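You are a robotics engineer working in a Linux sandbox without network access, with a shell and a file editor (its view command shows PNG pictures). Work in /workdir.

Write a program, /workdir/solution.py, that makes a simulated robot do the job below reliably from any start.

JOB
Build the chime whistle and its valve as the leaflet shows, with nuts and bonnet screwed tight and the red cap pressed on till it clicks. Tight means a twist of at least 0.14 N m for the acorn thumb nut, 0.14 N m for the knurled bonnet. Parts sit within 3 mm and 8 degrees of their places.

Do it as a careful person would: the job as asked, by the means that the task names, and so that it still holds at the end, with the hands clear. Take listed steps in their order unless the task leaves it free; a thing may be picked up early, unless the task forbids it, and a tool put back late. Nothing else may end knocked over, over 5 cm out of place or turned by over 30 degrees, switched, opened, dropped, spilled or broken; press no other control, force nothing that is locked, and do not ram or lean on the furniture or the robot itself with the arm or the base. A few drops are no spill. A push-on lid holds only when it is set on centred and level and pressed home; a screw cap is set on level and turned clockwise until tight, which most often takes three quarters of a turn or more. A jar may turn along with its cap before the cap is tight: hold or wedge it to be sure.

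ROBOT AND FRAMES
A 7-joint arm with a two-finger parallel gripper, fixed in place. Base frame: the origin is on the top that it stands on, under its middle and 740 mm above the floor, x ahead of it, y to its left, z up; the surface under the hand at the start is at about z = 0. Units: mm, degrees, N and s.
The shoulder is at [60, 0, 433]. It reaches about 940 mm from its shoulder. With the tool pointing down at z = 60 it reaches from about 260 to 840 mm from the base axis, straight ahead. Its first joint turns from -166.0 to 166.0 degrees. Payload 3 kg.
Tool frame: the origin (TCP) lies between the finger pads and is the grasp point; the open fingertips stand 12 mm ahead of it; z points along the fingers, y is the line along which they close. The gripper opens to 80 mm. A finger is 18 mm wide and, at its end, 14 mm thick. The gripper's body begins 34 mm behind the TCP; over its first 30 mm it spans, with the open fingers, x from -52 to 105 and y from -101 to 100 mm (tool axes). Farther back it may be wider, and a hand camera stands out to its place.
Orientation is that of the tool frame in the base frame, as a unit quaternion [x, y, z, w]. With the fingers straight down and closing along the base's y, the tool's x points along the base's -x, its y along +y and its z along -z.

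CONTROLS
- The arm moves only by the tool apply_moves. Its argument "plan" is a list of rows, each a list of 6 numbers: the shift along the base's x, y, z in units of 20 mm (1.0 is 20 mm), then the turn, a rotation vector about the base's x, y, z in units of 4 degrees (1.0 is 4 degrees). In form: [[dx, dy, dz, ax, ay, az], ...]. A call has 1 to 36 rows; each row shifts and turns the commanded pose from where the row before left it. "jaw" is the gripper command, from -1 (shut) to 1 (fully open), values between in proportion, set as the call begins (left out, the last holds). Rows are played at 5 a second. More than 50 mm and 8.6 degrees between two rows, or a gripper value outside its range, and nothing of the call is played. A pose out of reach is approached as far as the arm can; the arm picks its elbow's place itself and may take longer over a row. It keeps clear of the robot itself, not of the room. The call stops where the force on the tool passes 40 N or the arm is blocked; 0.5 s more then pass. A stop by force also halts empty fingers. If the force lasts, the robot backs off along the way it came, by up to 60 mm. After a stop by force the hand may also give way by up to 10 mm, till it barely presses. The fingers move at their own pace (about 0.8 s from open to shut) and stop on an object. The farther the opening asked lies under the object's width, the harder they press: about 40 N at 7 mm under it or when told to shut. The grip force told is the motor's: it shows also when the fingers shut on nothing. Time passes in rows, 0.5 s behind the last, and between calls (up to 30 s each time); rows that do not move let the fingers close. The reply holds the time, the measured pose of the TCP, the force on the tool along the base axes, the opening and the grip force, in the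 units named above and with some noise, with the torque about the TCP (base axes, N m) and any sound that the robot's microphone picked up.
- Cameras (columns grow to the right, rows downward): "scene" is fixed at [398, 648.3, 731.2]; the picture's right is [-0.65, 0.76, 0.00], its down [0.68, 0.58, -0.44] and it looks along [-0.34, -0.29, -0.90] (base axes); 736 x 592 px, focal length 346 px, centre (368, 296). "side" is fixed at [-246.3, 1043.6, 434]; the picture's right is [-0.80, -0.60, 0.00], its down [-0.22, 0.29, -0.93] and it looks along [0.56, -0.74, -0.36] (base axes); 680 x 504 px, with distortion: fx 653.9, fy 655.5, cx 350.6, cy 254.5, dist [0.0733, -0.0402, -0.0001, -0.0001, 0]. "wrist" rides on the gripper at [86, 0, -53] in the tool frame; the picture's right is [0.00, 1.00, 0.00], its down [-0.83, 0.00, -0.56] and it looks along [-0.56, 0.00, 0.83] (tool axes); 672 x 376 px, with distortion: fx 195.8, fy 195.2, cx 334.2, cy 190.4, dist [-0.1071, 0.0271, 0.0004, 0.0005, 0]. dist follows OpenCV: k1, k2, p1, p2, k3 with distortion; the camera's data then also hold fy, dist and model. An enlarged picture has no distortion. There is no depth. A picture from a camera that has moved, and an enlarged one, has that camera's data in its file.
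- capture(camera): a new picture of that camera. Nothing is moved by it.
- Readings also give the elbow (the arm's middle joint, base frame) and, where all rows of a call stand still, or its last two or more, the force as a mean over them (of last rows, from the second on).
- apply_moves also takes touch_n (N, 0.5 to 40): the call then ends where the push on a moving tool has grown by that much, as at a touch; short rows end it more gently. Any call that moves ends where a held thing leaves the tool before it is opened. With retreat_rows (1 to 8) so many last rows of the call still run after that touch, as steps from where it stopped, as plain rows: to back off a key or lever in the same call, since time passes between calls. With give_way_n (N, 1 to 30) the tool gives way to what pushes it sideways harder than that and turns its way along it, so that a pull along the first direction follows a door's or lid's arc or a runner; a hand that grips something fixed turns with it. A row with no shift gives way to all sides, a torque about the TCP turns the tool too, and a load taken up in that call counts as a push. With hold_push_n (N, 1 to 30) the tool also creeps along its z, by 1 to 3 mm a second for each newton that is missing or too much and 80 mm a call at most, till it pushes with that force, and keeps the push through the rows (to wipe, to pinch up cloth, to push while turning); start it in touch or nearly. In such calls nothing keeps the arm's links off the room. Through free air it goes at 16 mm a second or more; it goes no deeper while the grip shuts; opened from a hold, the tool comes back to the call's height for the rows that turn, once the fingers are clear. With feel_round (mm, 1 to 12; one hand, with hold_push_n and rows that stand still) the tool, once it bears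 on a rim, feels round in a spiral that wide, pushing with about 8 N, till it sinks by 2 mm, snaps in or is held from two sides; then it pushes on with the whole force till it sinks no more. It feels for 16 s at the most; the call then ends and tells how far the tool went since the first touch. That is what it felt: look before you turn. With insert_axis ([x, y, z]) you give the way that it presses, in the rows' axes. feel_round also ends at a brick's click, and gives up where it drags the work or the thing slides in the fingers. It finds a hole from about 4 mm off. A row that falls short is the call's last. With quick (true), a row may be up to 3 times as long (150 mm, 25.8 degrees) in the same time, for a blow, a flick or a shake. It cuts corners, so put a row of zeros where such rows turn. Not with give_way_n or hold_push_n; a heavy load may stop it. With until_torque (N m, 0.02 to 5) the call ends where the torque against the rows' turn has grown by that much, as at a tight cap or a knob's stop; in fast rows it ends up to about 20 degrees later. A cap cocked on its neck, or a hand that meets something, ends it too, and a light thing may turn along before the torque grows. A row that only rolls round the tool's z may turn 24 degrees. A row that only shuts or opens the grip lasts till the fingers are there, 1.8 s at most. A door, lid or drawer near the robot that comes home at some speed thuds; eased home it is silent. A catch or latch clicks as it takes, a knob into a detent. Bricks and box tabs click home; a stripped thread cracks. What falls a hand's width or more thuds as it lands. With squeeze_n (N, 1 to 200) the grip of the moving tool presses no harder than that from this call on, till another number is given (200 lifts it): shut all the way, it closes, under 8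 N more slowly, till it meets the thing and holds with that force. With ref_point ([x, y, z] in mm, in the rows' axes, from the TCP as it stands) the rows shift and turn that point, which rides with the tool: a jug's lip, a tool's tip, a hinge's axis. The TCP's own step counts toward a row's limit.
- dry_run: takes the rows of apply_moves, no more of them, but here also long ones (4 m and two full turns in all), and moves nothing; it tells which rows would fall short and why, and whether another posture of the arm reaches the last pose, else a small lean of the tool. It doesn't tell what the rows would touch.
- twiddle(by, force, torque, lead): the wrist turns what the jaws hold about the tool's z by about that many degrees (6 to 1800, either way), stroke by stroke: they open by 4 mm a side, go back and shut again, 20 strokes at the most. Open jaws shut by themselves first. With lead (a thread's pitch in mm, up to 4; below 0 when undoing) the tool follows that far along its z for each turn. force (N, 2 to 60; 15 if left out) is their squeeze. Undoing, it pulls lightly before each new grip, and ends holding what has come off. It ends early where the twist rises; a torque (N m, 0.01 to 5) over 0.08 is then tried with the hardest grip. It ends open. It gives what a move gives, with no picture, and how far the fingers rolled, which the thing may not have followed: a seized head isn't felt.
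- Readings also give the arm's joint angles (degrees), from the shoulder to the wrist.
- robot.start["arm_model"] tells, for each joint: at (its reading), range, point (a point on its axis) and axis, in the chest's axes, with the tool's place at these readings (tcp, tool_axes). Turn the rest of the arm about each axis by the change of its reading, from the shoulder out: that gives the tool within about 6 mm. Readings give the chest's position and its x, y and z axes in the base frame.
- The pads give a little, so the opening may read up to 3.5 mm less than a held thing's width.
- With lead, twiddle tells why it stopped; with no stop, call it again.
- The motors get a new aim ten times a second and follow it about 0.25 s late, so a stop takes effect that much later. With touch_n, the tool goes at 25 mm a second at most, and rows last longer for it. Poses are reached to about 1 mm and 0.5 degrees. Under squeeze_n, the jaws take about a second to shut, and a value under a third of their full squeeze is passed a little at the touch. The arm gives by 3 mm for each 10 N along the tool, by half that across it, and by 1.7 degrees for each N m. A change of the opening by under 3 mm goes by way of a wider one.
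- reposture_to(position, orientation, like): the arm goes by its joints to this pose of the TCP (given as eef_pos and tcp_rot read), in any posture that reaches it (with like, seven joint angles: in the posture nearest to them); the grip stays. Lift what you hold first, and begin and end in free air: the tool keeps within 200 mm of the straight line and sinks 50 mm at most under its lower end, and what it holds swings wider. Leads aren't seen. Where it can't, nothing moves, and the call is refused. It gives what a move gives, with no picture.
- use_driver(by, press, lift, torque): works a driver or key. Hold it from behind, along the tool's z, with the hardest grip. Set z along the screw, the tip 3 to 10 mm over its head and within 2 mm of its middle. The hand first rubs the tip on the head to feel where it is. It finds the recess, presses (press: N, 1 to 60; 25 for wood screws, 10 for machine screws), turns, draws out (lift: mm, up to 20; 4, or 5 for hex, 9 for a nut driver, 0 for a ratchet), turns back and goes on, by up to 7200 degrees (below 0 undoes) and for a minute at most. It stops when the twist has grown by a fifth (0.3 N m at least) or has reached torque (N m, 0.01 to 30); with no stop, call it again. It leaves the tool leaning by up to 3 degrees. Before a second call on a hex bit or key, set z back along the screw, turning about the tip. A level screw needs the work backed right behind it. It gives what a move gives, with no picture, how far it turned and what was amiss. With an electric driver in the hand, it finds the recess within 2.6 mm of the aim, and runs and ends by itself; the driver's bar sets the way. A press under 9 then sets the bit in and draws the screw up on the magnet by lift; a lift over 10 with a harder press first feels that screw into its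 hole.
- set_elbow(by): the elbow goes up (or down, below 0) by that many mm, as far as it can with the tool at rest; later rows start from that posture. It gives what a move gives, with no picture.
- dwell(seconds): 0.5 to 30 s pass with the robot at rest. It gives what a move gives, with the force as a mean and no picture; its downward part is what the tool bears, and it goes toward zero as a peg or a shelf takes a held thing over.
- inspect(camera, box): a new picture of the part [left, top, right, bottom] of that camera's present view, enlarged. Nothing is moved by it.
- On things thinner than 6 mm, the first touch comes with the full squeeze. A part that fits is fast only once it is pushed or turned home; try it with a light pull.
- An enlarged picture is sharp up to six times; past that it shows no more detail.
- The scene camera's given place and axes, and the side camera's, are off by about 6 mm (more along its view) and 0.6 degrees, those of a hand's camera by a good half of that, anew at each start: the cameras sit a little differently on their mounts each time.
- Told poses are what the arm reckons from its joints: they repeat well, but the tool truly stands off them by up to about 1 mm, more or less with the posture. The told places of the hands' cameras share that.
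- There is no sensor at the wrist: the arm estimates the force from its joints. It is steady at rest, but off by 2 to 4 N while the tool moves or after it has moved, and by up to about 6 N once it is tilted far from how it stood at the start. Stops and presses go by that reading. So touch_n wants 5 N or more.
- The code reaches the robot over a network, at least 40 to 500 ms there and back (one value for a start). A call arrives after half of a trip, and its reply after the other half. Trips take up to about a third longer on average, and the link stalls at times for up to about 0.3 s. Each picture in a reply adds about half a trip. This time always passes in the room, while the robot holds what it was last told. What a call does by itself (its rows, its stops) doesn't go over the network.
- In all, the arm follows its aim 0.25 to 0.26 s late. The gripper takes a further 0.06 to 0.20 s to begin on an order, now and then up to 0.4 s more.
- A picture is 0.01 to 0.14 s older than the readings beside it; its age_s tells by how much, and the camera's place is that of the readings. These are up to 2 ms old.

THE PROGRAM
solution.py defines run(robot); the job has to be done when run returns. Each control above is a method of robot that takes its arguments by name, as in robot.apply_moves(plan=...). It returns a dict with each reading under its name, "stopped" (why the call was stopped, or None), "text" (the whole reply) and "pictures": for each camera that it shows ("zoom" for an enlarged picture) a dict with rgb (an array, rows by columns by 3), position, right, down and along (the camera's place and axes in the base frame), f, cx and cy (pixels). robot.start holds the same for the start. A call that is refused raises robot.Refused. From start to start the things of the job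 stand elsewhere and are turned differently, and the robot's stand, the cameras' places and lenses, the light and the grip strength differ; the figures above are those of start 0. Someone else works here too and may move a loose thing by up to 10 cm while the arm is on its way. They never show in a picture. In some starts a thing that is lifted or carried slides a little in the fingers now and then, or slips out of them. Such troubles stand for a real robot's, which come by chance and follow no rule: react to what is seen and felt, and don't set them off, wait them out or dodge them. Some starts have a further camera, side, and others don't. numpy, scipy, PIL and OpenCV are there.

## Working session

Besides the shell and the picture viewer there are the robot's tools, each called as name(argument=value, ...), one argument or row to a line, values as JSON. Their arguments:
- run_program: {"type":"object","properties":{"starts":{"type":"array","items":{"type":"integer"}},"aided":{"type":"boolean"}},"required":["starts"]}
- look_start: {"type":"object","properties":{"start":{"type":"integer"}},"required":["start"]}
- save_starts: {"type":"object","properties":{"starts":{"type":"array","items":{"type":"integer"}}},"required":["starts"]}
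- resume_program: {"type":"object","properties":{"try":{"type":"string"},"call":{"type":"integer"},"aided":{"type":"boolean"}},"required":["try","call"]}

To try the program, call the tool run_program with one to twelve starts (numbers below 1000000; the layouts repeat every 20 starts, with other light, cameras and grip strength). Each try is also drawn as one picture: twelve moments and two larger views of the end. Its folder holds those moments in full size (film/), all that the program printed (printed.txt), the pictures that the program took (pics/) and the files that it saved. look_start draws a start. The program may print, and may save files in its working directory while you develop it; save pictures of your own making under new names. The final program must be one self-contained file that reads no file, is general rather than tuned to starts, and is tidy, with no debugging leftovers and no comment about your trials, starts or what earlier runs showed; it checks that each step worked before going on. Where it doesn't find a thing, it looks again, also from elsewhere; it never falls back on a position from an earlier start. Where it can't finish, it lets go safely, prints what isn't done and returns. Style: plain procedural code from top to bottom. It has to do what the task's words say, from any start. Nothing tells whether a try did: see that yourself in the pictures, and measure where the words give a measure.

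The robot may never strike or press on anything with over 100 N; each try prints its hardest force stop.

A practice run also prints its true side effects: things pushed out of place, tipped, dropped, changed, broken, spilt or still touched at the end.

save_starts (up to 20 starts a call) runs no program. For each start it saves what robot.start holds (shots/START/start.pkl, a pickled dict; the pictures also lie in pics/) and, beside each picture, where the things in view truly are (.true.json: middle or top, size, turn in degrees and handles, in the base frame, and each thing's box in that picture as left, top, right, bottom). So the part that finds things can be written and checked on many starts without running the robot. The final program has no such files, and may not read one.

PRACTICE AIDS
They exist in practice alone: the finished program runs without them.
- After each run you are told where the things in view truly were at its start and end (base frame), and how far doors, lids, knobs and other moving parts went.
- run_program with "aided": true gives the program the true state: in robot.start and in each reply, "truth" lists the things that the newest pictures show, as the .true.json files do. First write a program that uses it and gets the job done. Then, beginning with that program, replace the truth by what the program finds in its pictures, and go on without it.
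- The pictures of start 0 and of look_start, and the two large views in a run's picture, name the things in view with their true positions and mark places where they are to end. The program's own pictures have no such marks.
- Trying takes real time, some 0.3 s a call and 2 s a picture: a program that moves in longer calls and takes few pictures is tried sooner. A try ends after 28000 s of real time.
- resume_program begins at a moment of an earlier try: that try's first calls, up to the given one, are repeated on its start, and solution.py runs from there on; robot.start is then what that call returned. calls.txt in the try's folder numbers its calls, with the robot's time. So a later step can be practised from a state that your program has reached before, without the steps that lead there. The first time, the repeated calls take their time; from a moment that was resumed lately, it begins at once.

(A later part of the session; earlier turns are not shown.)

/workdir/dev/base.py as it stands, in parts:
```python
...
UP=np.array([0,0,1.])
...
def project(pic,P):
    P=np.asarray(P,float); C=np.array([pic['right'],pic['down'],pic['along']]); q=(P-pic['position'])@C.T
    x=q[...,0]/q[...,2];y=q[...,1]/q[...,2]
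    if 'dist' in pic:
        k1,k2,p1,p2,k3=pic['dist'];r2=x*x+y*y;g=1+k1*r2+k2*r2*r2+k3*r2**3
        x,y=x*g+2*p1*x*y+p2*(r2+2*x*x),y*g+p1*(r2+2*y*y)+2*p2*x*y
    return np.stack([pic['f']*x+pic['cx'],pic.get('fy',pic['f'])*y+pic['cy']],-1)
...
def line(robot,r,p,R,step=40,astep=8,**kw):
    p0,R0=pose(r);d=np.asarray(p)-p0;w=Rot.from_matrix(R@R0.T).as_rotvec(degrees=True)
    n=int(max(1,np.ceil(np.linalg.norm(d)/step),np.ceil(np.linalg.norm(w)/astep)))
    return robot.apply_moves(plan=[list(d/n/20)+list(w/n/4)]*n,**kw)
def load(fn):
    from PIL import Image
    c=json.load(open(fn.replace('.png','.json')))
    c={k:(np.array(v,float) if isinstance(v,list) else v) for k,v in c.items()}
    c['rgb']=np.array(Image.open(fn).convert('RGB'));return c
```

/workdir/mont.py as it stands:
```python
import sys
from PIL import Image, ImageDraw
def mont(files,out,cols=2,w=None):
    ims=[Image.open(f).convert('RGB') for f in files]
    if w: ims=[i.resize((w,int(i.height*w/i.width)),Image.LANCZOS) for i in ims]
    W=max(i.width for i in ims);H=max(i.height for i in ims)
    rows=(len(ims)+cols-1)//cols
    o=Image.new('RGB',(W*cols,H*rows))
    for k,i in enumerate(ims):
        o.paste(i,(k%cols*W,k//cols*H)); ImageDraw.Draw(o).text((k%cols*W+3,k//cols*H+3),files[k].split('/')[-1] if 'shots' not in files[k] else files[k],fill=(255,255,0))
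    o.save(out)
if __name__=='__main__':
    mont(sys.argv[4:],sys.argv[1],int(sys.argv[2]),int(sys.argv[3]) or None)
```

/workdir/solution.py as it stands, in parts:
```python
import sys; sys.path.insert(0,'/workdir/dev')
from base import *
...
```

run_program(
  starts=[0,11,8,16],
  aided=true,
)

```text
start 0: the program ran to its end; ended at 58 s after 55 calls; force stops 0; side effects: none; picture: runs/004_start0/film.png
truly, at the start (base frame, mm): whistle manifold middle [354.0, 301.0, 70.0], turned -83.0 degrees; small steam chamber middle [125.0, 365.0, 11.0], turned 69.0 degrees; small whistle spindle middle [127.0, 622.0, 9.0], turned 82.0 degrees; small whistle bell middle [529.0, 566.0, 23.0], turned 33.0 degrees; middle steam chamber middle [265.0, 470.0, 11.0], turned 145.0 degrees; middle whistle spindle middle [269.0, 742.0, 35.0], turned 119.0 degrees; middle whistle bell middle [249.0, 362.0, 29.0], turned -115.0 degrees; large steam chamber middle [185.0, 554.0, 21.0], turned 106.0 degrees; large whistle spindle middle [468.0, 591.0, 52.0], turned 167.0 degrees; large whistle bell middle [215.0, 278.0, 36.0], turned -34.0 degrees; valve spring middle [238.0, 175.0, 15.0], turned 52.0 degrees; valve plunger middle [304.0, 152.0, 6.0], turned -159.0 degrees; acorn thumb nut middle [295.0, -64.0, 23.0], turned -150.0 degrees; acorn thumb nut middle [231.0, -138.0, 13.0], turned -129.0 degrees; acorn thumb nut middle [209.0, 36.0, 23.0], turned 102.0 degrees; knurled bonnet middle [377.0, -113.0, 17.0], turned -97.0 degrees
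truly, at the end (base frame, mm): whistle manifold middle [354.0, 301.0, 70.0], turned -83.0 degrees; small steam chamber middle [125.0, 365.0, 11.0], turned 69.0 degrees; small whistle spindle middle [127.0, 622.0, 9.0], turned 82.0 degrees; small whistle bell middle [529.0, 566.0, 23.0], turned 33.0 degrees; middle steam chamber middle [265.0, 470.0, 11.0], turned 145.0 degrees; middle whistle spindle middle [269.0, 742.0, 35.0], turned 119.0 degrees; middle whistle bell middle [249.0, 362.0, 29.0], turned -115.0 degrees; large steam chamber middle [185.0, 554.0, 21.0], turned 106.0 degrees; large whistle spindle middle [468.0, 591.0, 52.0], turned 167.0 degrees; large whistle bell middle [215.0, 278.0, 36.0], turned -34.0 degrees; valve spring middle [238.0, 175.0, 15.0], turned 52.0 degrees; valve plunger middle [304.0, 152.0, 6.0], turned -159.0 degrees; acorn thumb nut middle [295.0, -64.0, 23.0], turned -150.0 degrees; acorn thumb nut middle [231.0, -138.0, 13.0], turned -129.0 degrees; acorn thumb nut middle [209.0, 36.0, 23.0], turned 102.0 degrees; knurled bonnet middle [377.0, -113.0, 17.0], turned -97.0 degrees
go [125. 365. 230.] [125.0, 364.9, 229.9] [103.4, -5.9, -24.9, 161.8, -6.5, 23.4, 4.6] None 8.0
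small steam chamber [124.3, 364.6, 109.8] None
go [127. 622. 230.] [127.3, 622.4, 230.1] [92.6, 28.8, -9.2, 110.3, 6.7, 41.5, -4.4] None 13.4
small whistle spindle [126.2, 621.6, 110.2] None
go [269. 742. 230.] [269.2, 741.6, 230.2] [75.8, 55.0, -2.6, 63.3, 2.5, 62.0, -1.0] None 18.7
middle whistle spindle [269.3, 742.6, 110.6] None
go [185. 554. 230.] [184.7, 554.1, 230.1] [84.5, 20.6, -7.1, 123.8, 4.3, 35.6, -3.0] None 24.4
large steam chamber [185.4, 554.0, 109.5] None
go [265. 470. 230.] [264.7, 470.2, 230.3] [77.3, 13.7, -10.5, 135.0, 4.6, 31.6, -3.0] None 29.1
middle steam chamber [265.5, 470.0, 109.9] None
go [249. 362. 230.] [249.2, 361.3, 230.2] [72.1, -0.3, -9.8, 155.0, 0.6, 25.0, -0.6] None 33.9
middle whistle bell [249.1, 362.4, 110.0] None
go [304. 152. 230.] [303.8, 151.3, 229.8] [78.7, -31.2, -63.3, 172.6, -53.9, 35.1, 35.2] None 39.5
valve plunger [304.2, 152.5, 171.3] None
go [257.8 189.6 230. ] [258.0, 189.9, 230.2] [-20.5, 13.6, 72.4, 148.9, 153.2, -29.8, -149.2] None 48.1
valve spring [257.0, 189.2, 109.2] None
go [ 377. -113.  230.] [377.1, -112.1, 229.9] [-54.5, 16.6, 40.8, 136.2, 159.8, -32.7, -158.0] None 54.1
knurled bonnet [377.3, -114.1, 110.3] None
real 107.720947265625

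start 11: the program ran to its end; ended at 17 s after 13 calls; force stops 0; side effects: none; picture: runs/004_start11/film.png
truly, at the start (base frame, mm): whistle manifold middle [358.0, -75.0, 70.0], turned -134.0 degrees; small steam chamber middle [565.0, 290.0, 21.0], turned 164.0 degrees; small whistle spindle middle [596.0, 95.0, 39.0], turned 142.0 degrees; small whistle bell middle [745.0, 9.0, 13.0], turned 34.0 degrees; middle steam chamber middle [528.0, 228.0, 21.0], turned -51.0 degrees; middle whistle spindle middle [716.0, 173.0, 35.0], turned -150.0 degrees; middle whistle bell middle [310.0, 25.0, 29.0], turned 7.0 degrees; large steam chamber middle [393.0, 184.0, 14.0], turned -70.0 degrees; large whistle spindle middle [405.0, 260.0, 12.0], turned 36.0 degrees; large whistle bell middle [633.0, 299.0, 18.0], turned 130.0 degrees; valve spring middle [206.0, -499.0, 15.0], turned -110.0 degrees; valve plunger middle [108.0, -437.0, 22.0], turned -111.0 degrees; acorn thumb nut middle [253.0, -57.0, 13.0], turned 161.0 degrees; acorn thumb nut middle [32.0, -283.0, 23.0], turned -131.0 degrees; acorn thumb nut middle [380.0, -221.0, 13.0], turned 28.0 degrees; knurled bonnet middle [218.0, -182.0, 17.0], turned 100.0 degrees
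truly, at the end (base frame, mm): whistle manifold middle [358.0, -75.0, 70.0], turned -134.0 degrees; small steam chamber middle [565.0, 290.0, 21.0], turned 164.0 degrees; small whistle spindle middle [596.0, 95.0, 39.0], turned 142.0 degrees; small whistle bell middle [745.0, 9.0, 13.0], turned 34.0 degrees; middle steam chamber middle [528.0, 228.0, 21.0], turned -51.0 degrees; middle whistle spindle middle [716.0, 173.0, 35.0], turned -150.0 degrees; middle whistle bell middle [310.0, 25.0, 29.0], turned 7.0 degrees; large steam chamber middle [393.0, 184.0, 14.0], turned -70.0 degrees; large whistle spindle middle [405.0, 260.0, 12.0], turned 36.0 degrees; large whistle bell middle [633.0, 299.0, 18.0], turned 130.0 degrees; valve spring middle [206.0, -499.0, 15.0], turned -110.0 degrees; valve plunger middle [108.0, -437.0, 22.0], turned -111.0 degrees; acorn thumb nut middle [253.0, -57.0, 13.0], turned 161.0 degrees; acorn thumb nut middle [32.0, -283.0, 23.0], turned -131.0 degrees; acorn thumb nut middle [380.0, -221.0, 13.0], turned 28.0 degrees; knurled bonnet middle [218.0, -182.0, 17.0], turned 100.0 degrees
go [393. 184. 230.] [393.4, 183.6, 229.9] [14.7, -4.0, 14.8, 159.8, 2.2, 24.2, -1.4] None 1.5
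large steam chamber [392.5, 183.8, 109.7] None
go [633. 299. 230.] [633.0, 298.7, 229.7] [32.5, 31.6, -5.4, 105.1, 4.3, 43.7, -2.6] None 7.3
large whistle bell [633.2, 298.9, 110.4] None
go [405. 260. 230.] [404.8, 259.7, 229.9] [36.9, 3.1, 0.1, 150.6, 0.3, 26.2, -0.2] None 12.7
large whistle spindle [405.1, 260.2, 109.8] None
real 31.871449947357178

start 8: the program ran to its end; ended at 11 s after 9 calls; force stops 0; side effects: none; picture: runs/004_start8/film.png
truly, at the start (base frame, mm): whistle manifold middle [283.0, 354.0, 70.0], turned 17.0 degrees; small steam chamber middle [140.0, 558.0, 11.0], turned 109.0 degrees; small whistle spindle middle [198.0, 515.0, 29.0], turned 79.0 degrees; small whistle bell middle [238.0, 507.0, 23.0], turned 177.0 degrees; middle steam chamber middle [151.0, 751.0, 11.0], turned -41.0 degrees; middle whistle spindle middle [275.0, 693.0, 45.0], turned 74.0 degrees; middle whistle bell middle [112.0, 628.0, 29.0], turned -51.0 degrees; large steam chamber middle [500.0, 652.0, 11.0], turned -63.0 degrees; large whistle spindle middle [420.0, 774.0, 52.0], turned -156.0 degrees; large whistle bell middle [414.0, 516.0, 36.0], turned 54.0 degrees; valve spring middle [491.0, 107.0, 6.0], turned 110.0 degrees; valve plunger middle [300.0, 229.0, 22.0], turned -59.0 degrees; acorn thumb nut middle [403.0, -12.0, 13.0], turned -132.0 degrees; acorn thumb nut middle [224.0, 73.0, 23.0], turned -11.0 degrees; acorn thumb nut middle [285.0, 140.0, 23.0], turned -74.0 degrees; knurled bonnet middle [347.0, -35.0, 13.0], turned 13.0 degrees
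truly, at the end (base frame, mm): whistle manifold middle [283.0, 354.0, 70.0], turned 17.0 degrees; small steam chamber middle [140.0, 558.0, 11.0], turned 109.0 degrees; small whistle spindle middle [198.0, 515.0, 29.0], turned 79.0 degrees; small whistle bell middle [238.0, 507.0, 23.0], turned 177.0 degrees; middle steam chamber middle [151.0, 751.0, 11.0], turned -41.0 degrees; middle whistle spindle middle [275.0, 693.0, 45.0], turned 74.0 degrees; middle whistle bell middle [112.0, 628.0, 29.0], turned -51.0 degrees; large steam chamber middle [500.0, 652.0, 11.0], turned -63.0 degrees; large whistle spindle middle [420.0, 774.0, 52.0], turned -156.0 degrees; large whistle bell middle [414.0, 516.0, 36.0], turned 54.0 degrees; valve spring middle [491.0, 107.0, 6.0], turned 110.0 degrees; valve plunger middle [300.0, 229.0, 22.0], turned -59.0 degrees; acorn thumb nut middle [403.0, -12.0, 13.0], turned -132.0 degrees; acorn thumb nut middle [224.0, 73.0, 23.0], turned -11.0 degrees; acorn thumb nut middle [285.0, 140.0, 23.0], turned -74.0 degrees; knurled bonnet middle [347.0, -35.0, 13.0], turned 13.0 degrees
go [347. -35. 230.] [346.5, -35.1, 229.8] [-69.3, -71.5, 85.4, 168.8, 81.9, 72.9, -50.5] None 3.5
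knurled bonnet [347.0, -34.9, 110.3] None
go [491. 107. 230.] [491.4, 107.1, 230.3] [-80.4, -38.6, 99.8, 143.5, 58.1, 46.1, -40.1] None 7.9
valve spring [489.8, 106.8, 109.4] None
real 20.618032217025757

start 16: the program ran to its end; ended at 18 s after 13 calls; force stops 0; side effects: none; picture: runs/004_start16/film.png
truly, at the start (base frame, mm): whistle manifold middle [423.0, 34.0, 70.0], turned -59.0 degrees; small steam chamber middle [840.0, 131.0, 11.0], turned 137.0 degrees; small whistle spindle middle [716.0, 279.0, 39.0], turned 78.0 degrees; small whistle bell middle [586.0, 393.0, 23.0], turned 133.0 degrees; middle steam chamber middle [600.0, 36.0, 13.0], turned -52.0 degrees; middle whistle spindle middle [646.0, 360.0, 45.0], turned -153.0 degrees; middle whistle bell middle [435.0, 225.0, 29.0], turned -15.0 degrees; large steam chamber middle [722.0, 106.0, 21.0], turned 130.0 degrees; large whistle spindle middle [478.0, 340.0, 12.0], turned -123.0 degrees; large whistle bell middle [689.0, 212.0, 46.0], turned -175.0 degrees; valve spring middle [322.0, -151.0, 25.0], turned -81.0 degrees; valve plunger middle [251.0, -230.0, 32.0], turned -13.0 degrees; acorn thumb nut middle [171.0, -342.0, 8.0], turned 95.0 degrees; acorn thumb nut middle [240.0, 18.0, 13.0], turned -137.0 degrees; acorn thumb nut middle [386.0, -203.0, 23.0], turned -144.0 degrees; knurled bonnet middle [168.0, -185.0, 27.0], turned 130.0 degrees
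truly, at the end (base frame, mm): whistle manifold middle [423.0, 34.0, 70.0], turned -59.0 degrees; small steam chamber middle [840.0, 131.0, 11.0], turned 137.0 degrees; small whistle spindle middle [716.0, 279.0, 39.0], turned 78.0 degrees; small whistle bell middle [586.0, 393.0, 23.0], turned 133.0 degrees; middle steam chamber middle [600.0, 36.0, 13.0], turned -52.0 degrees; middle whistle spindle middle [646.0, 360.0, 45.0], turned -153.0 degrees; middle whistle bell middle [435.0, 225.0, 29.0], turned -15.0 degrees; large steam chamber middle [722.0, 106.0, 21.0], turned 130.0 degrees; large whistle spindle middle [478.0, 340.0, 12.0], turned -123.0 degrees; large whistle bell middle [689.0, 212.0, 46.0], turned -175.0 degrees; valve spring middle [322.0, -151.0, 25.0], turned -81.0 degrees; valve plunger middle [251.0, -230.0, 32.0], turned -13.0 degrees; acorn thumb nut middle [171.0, -342.0, 8.0], turned 95.0 degrees; acorn thumb nut middle [240.0, 18.0, 13.0], turned -137.0 degrees; acorn thumb nut middle [386.0, -203.0, 23.0], turned -144.0 degrees; knurled bonnet middle [168.0, -185.0, 27.0], turned 130.0 degrees
go [ 171. -342.  230.] [170.7, -341.9, 230.3] [-32.4, -9.3, -43.4, 163.3, -15.4, 24.3, 10.5] None 1.9
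acorn thumb nut [171.7, -342.2, 109.5] None
go [478. 340. 230.] [477.9, 339.4, 230.1] [29.9, 16.9, 8.9, 129.9, -4.4, 33.4, 3.0] None 8.4
large whistle spindle [478.2, 340.9, 109.7] None
go [600.  36. 230.] [599.8, 37.1, 230.6] [12.9, 17.2, -8.8, 129.2, 4.5, 33.8, -3.3] None 14.3
middle steam chamber [600.6, 35.4, 109.3] None
real 32.47176742553711
```

```bash
cd /workdir; ls runs; tail -n 3 runs/*/printed.txt | tail -20 | cut -c1-200
```

```text
002_start0
003_start0
004_start0
004_start11
004_start16
004_start8

==> runs/004_start0/printed.txt <==
go [ 377. -113.  230.] [377.1, -112.1, 229.9] [-54.5, 16.6, 40.8, 136.2, 159.8, -32.7, -158.0] None 54.1
knurled bonnet [377.3, -114.1, 110.3] None
real 107.720947265625

==> runs/004_start11/printed.txt <==
go [405. 260. 230.] [404.8, 259.7, 229.9] [36.9, 3.1, 0.1, 150.6, 0.3, 26.2, -0.2] None 12.7
large whistle spindle [405.1, 260.2, 109.8] None
real 31.871449947357178

==> runs/004_start16/printed.txt <==
go [600.  36. 230.] [599.8, 37.1, 230.6] [12.9, 17.2, -8.8, 129.2, 4.5, 33.8, -3.3] None 14.3
middle steam chamber [600.6, 35.4, 109.3] None
real 32.47176742553711

==> runs/004_start8/printed.txt <==
go [491. 107. 230.] [491.4, 107.1, 230.3] [-80.4, -38.6, 99.8, 143.5, 58.1, 46.1, -40.1] None 7.9
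valve spring [489.8, 106.8, 109.4] None
real 20.618032217025757
```

```bash
cd /workdir; ls runs/004_start0/pics/*zoom.png | wc -l; F=($(ls runs/004_start0/pics/*zoom.png)); python3 mont.py pics/a.png 4 500 ${F[@]:0:16}; python3 mont.py pics/b.png 3 0 ${F[@]:16} runs/004_start{11,8,16}/pics/*zoom.png
```

```text
27
```

View /workdir/pics/a.png

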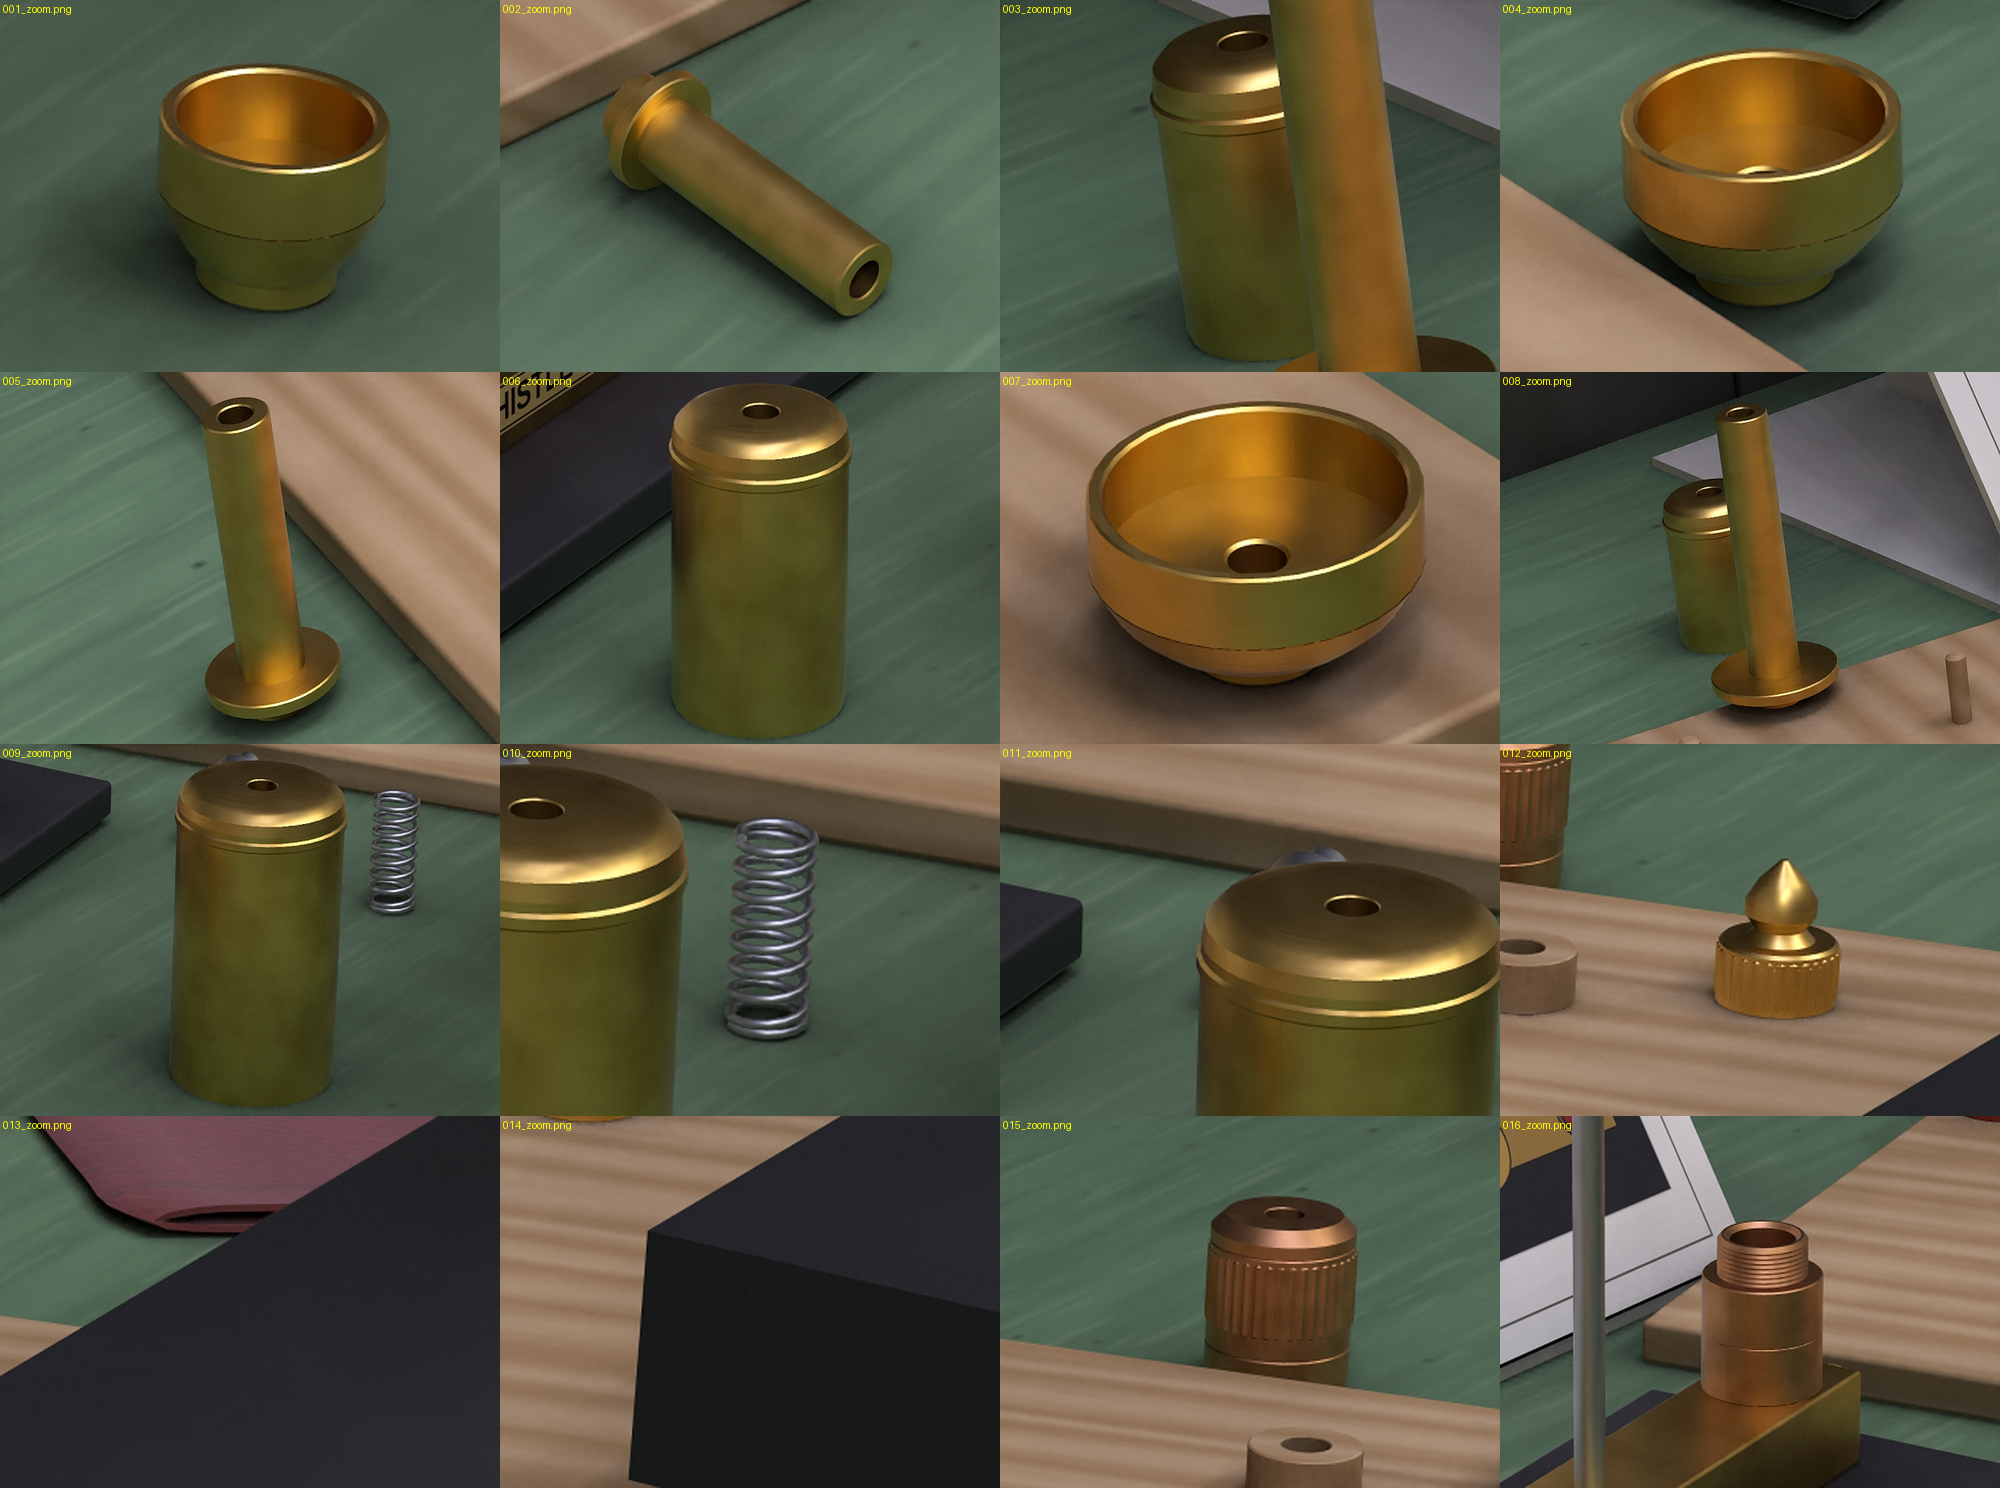

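View /workdir/pics/b.png

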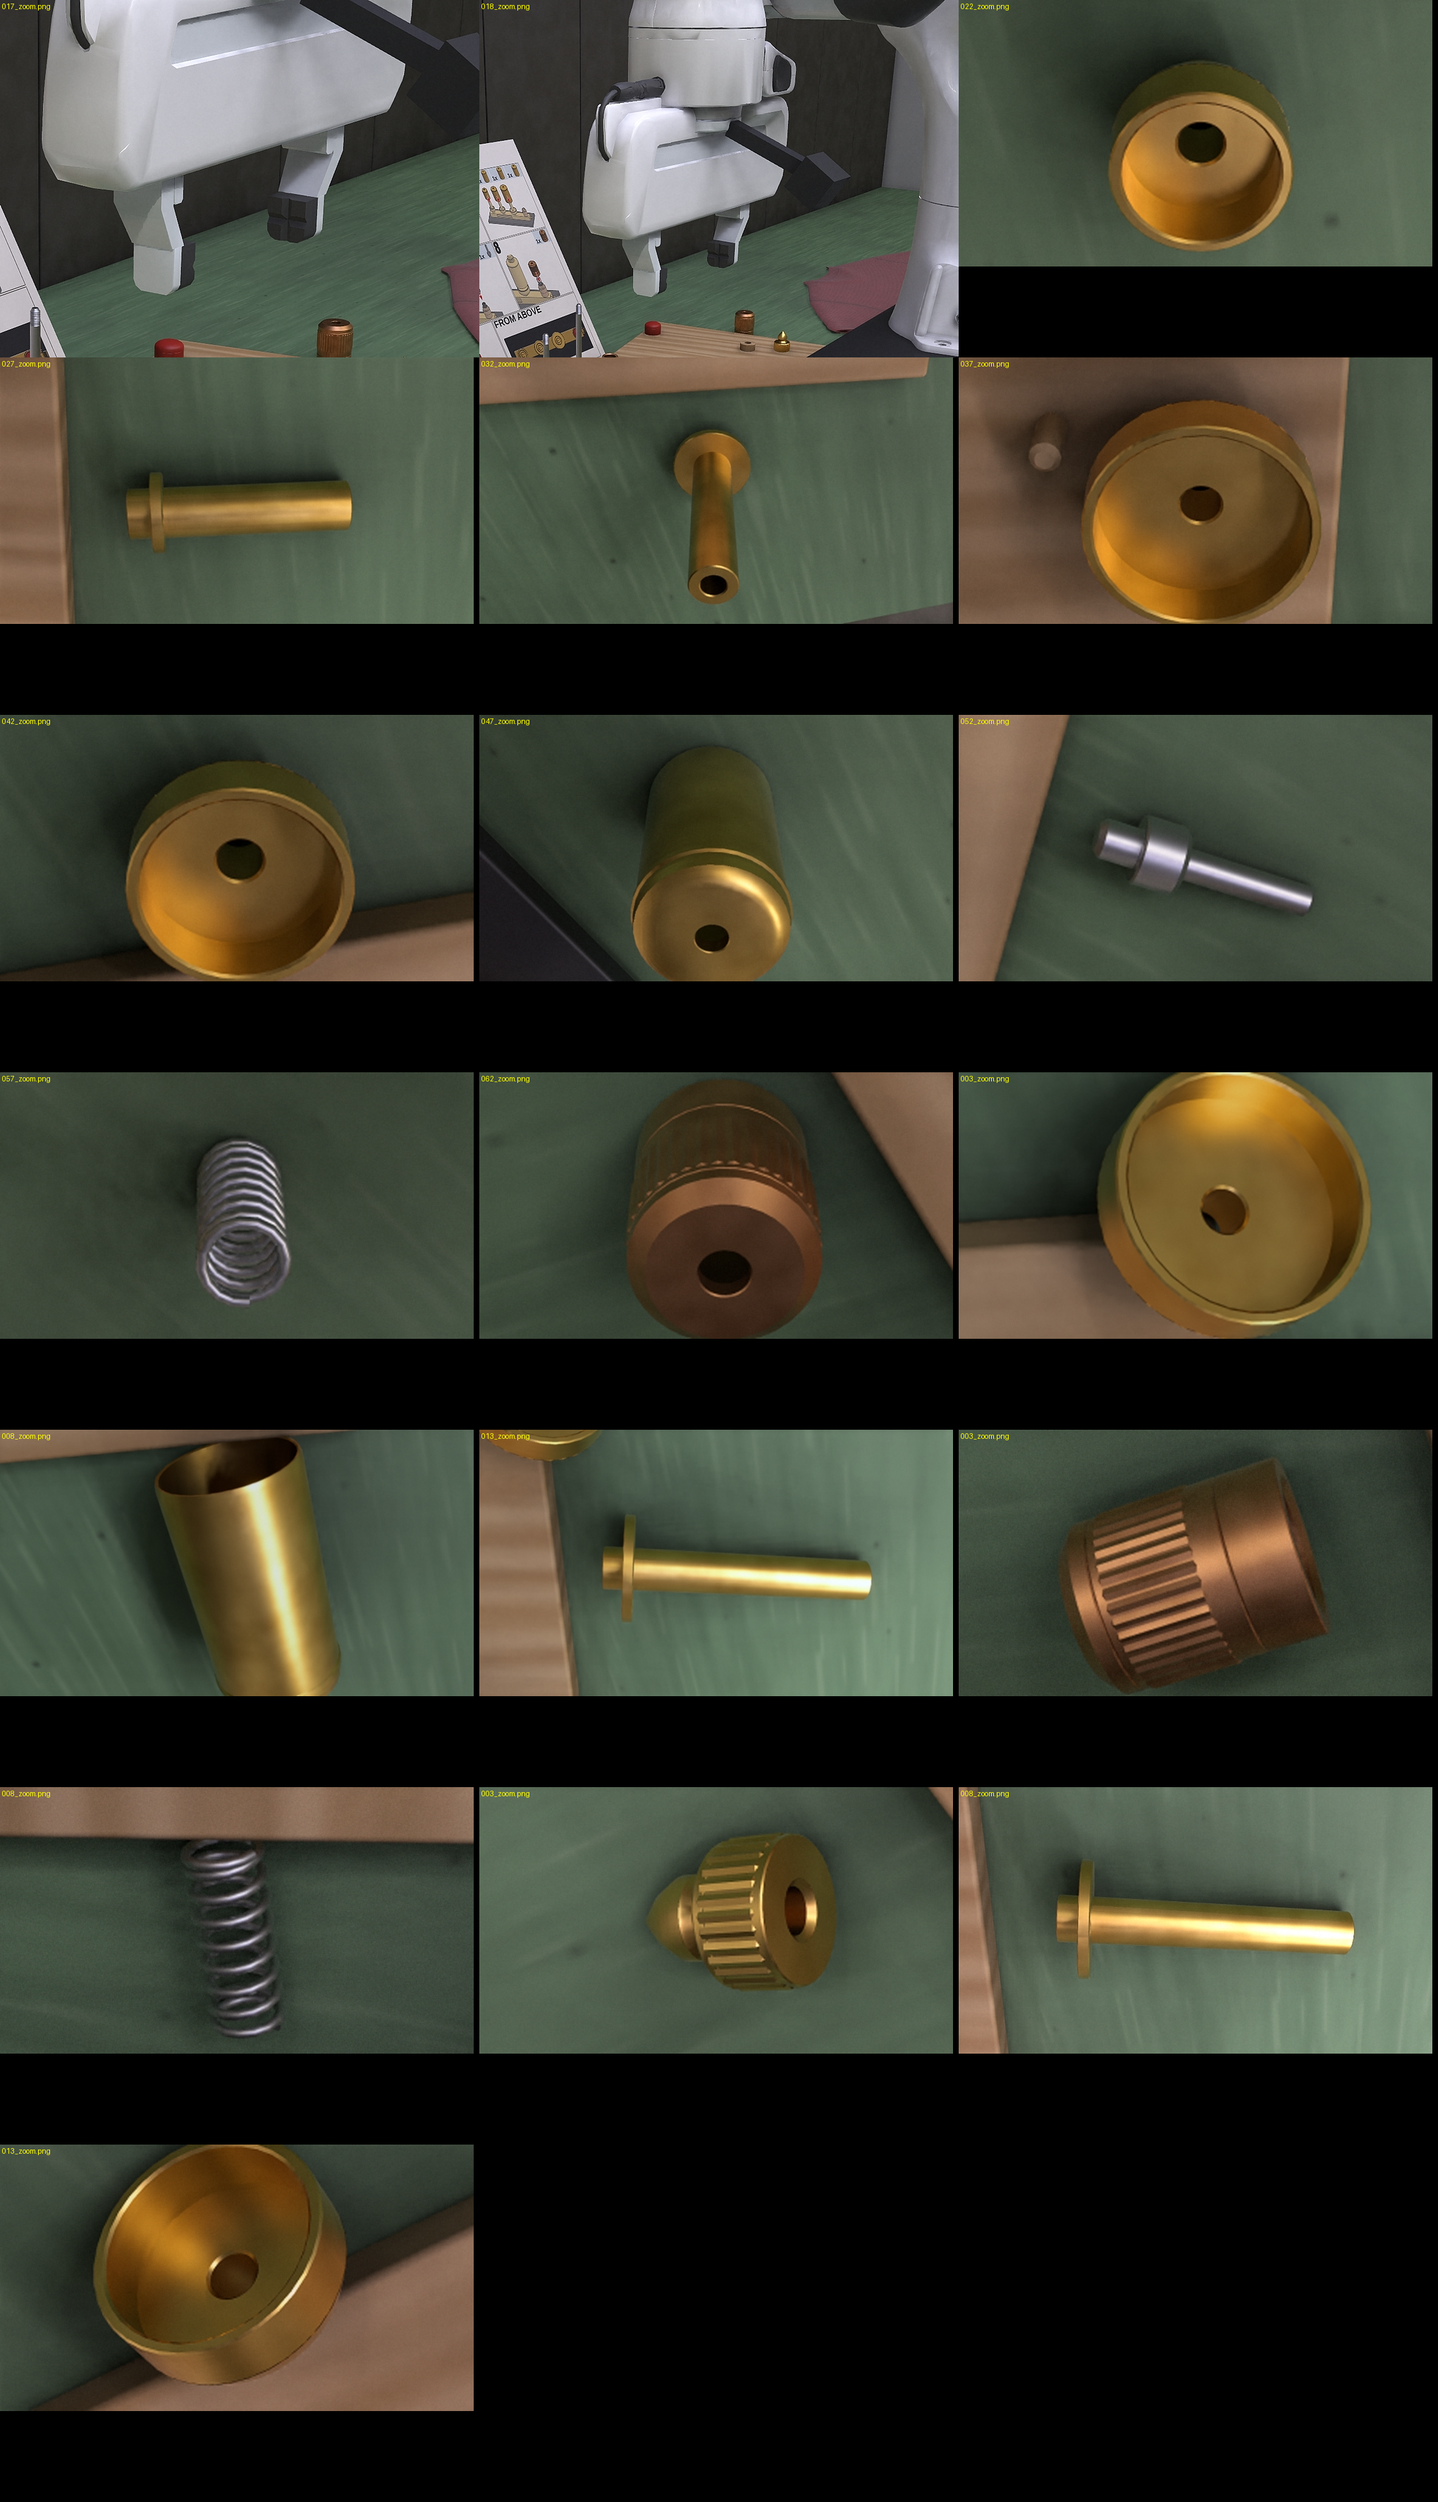

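```bash
cd /workdir; cat > dev/rect.py <<'E'
import sys; sys.path.insert(0,'/workdir/dev')
from base import *
def rect(pic,O,ax,rr,h0,h1,S=10):
    ax=np.array(ax,float);O=np.array(O,float)
    v=O-pic['position'];e=np.cross(v,ax);e/=np.linalg.norm(e)
    r,h=np.meshgrid(np.arange(-rr,rr,1/S),np.arange(h1,h0,-1/S))
    u=project(pic,O+r[...,None]*e+h[...,None]*ax).astype('f4')-.5
    im=cv2.remap(pic['rgb'],u[...,0],u[...,1],cv2.INTER_CUBIC)
    im=np.clip((im/255.)**.7*255,0,255).astype('u1'); g=im.copy()
    for x in range(-rr//5*5,rr,5):
        cv2.line(g,(int((x+rr)*S),0),(int((x+rr)*S),9999),(255,255,255),1); cv2.putText(im,str(x),(int((x+rr)*S),12),0,.4,(0,255,255));cv2.putText(g,str(x),(int((x+rr)*S),12),0,.4,(0,255,255))
    for y in range(h0//5*5,h1,5):
        cv2.line(g,(0,int((h1-y)*S)),(9999,int((h1-y)*S)),(255,255,255),1); cv2.putText(im,str(y),(0,int((h1-y)*S)),0,.4,(0,255,255));cv2.putText(g,str(y),(0,int((h1-y)*S)),0,.4,(0,255,255))
    return cv2.addWeighted(im,.7,g,.3,0)
def hcat(ims,out=None):
    H=max(i.shape[0] for i in ims)
    o=np.hstack([np.pad(i,((0,H-i.shape[0]),(0,4),(0,0))) for i in ims])
    if out: cv2.imwrite(out,o[...,::-1])
    return o
def vcat(ims,out=None):
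    W=max(i.shape[1] for i in ims)
    o=np.vstack([np.pad(i,((0,4),(0,W-i.shape[1]),(0,0))) for i in ims])
    if out: cv2.imwrite(out,o[...,::-1])
    return o
if __name__=='__main__':
    L=lambda n:load(f'/workdir/runs/004_start0/pics/{n:03d}_zoom.png')
    d=np.array([-1.5,0,0])
    a=hcat([rect(L(1),[125,365,0]+d,UP,20,-8,32),rect(L(4),[265,470,0]+d,UP,22,-8,32),rect(L(7),[185,554,10]+d,UP,24,-8,32),rect(L(12),[295,-64,10]+d,UP,16,-8,32)])
    b=hcat([rect(L(6),[249,362,0]+d,UP,22,-6,68),rect(L(5),[269,742,0]+d,UP,20,-6,76),rect(L(15),[377,-113,0]+d,UP,18,-6,42),rect(L(10),[238,175,0]+d,UP,12,-6,42),rect(L(16),[364,219,0]+d,UP,20,20,76)])
    vcat([a,b],'/workdir/pics/a.png')
E
python3 dev/rect.py
```

```text
(no output)
```

View /workdir/pics/a.png

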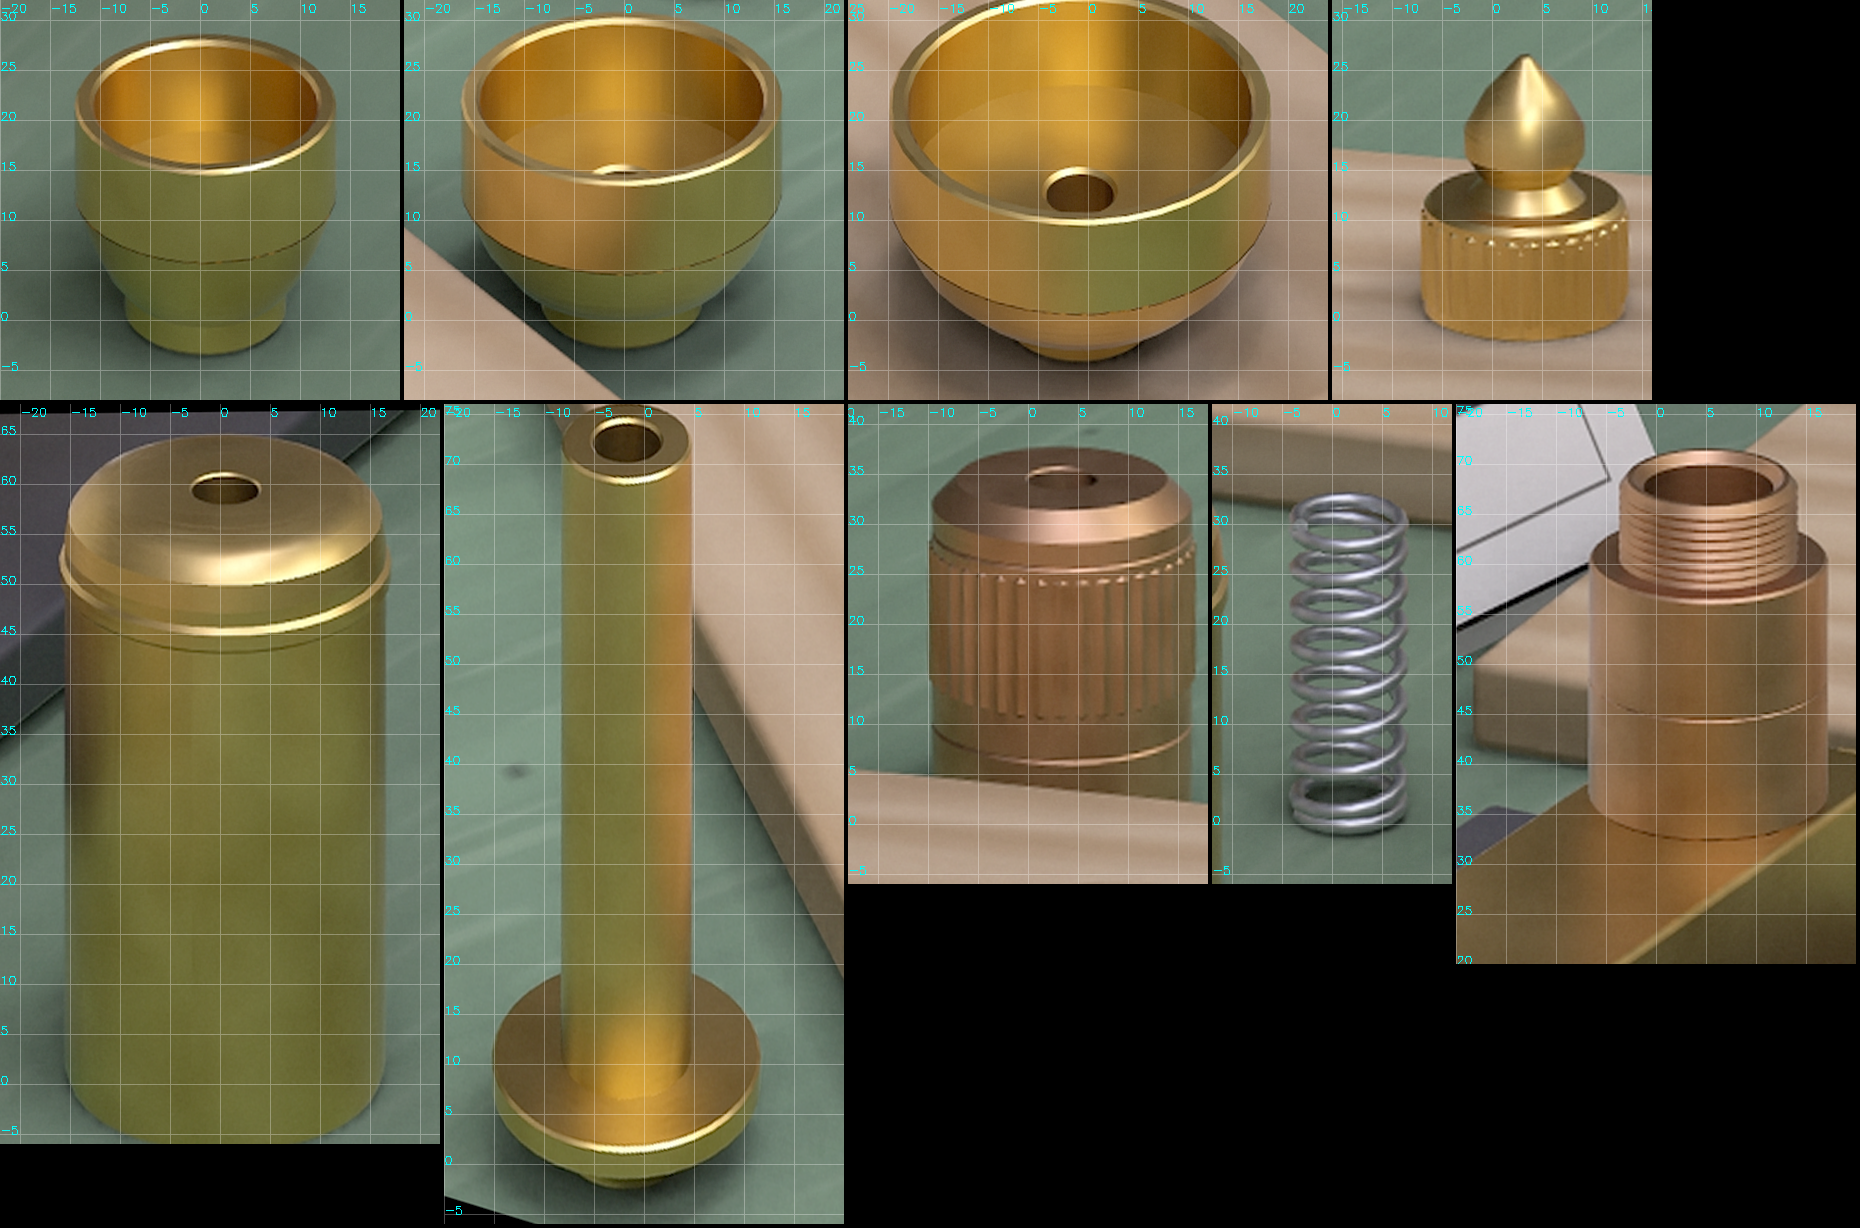

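```bash
cd /workdir; cat >> dev/base.py <<'E'
def rays(pic,uv):
    uv=np.asarray(uv,float);x=(uv[...,0]-pic['cx'])/pic['f'];y=(uv[...,1]-pic['cy'])/pic.get('fy',pic['f'])
    if 'dist' in pic:
        k1,k2,p1,p2,k3=pic['dist'];xd,yd=x,y
        for _ in range(30):
            r2=x*x+y*y;g=1+k1*r2+k2*r2*r2
            x=x+.7*((xd-2*p1*x*y-p2*(r2+2*x*x))/g-x);y=y+.7*((yd-p1*(r2+2*y*y)-2*p2*x*y)/g-y)
    d=x[...,None]*pic['right']+y[...,None]*pic['down']+pic['along'];return d/np.linalg.norm(d,axis=-1,keepdims=True)
def tri(obs):
    A=np.zeros((3,3));b=np.zeros(3)
    for p,uv in obs:
        d=rays(p,uv);M=np.eye(3)-np.outer(d,d);A+=M;b+=M@p['position']
    return np.linalg.solve(A,b)
def onz(p,uv,z=0):
    d=rays(p,uv);return p['position']+d*((z-p['position'][2])/d[...,2])[...,None]
import pickle
def shot(s): return pickle.load(open(f'/workdir/shots/{s}/start.pkl','rb'))
E
python3 - <<'E'
import sys; sys.path.insert(0,'/workdir/dev')
from rect import *
np.set_printoptions(precision=1,suppress=True)
P=shot(0)['pictures'];a,b=P['scene'],P['side']
for u,v in [((153,539),(100,123)),((0,313),(290,94)),((292,449),(185,318)),((196,314),(365,236))]: print(tri([(a,u),(b,v)]))
# ortho views on z=0 for several starts
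ims=[]
for s in (0,1,2,13,5,18):
    p=shot(s)['pictures']['scene']
    y,x=np.meshgrid(np.arange(1000,-1000,-3.),np.arange(1100,-400,-3.))
    X=np.stack([x,y,0*x],-1);u=project(p,X).astype('f4');u[(X-p['position'])@p['along']<10]=-1
    im=cv2.remap(p['rgb'],u[...,0],u[...,1],1)
    for k in range(-1000,1101,200):
        cv2.line(im,(int((1000-k)/3),0),(int((1000-k)/3),999),(255,255,0),1);cv2.line(im,(0,int((1100-k)/3)),(999,int((1100-k)/3)),(255,255,0),1)
        cv2.putText(im,str(k),(int((1000-k)/3),12),0,.4,(0,255,255));cv2.putText(im,str(k),(0,int((1100-k)/3)),0,.4,(0,255,255))
    ims.append(im)
vcat([hcat(ims[:3]),hcat(ims[3:])],'pics/a.png')
E
```

```text
[604.4 511.3 269.4]
[592.  118.8 273. ]
[465.2 511.4   3.9]
[406.  157.5  38.2]
```

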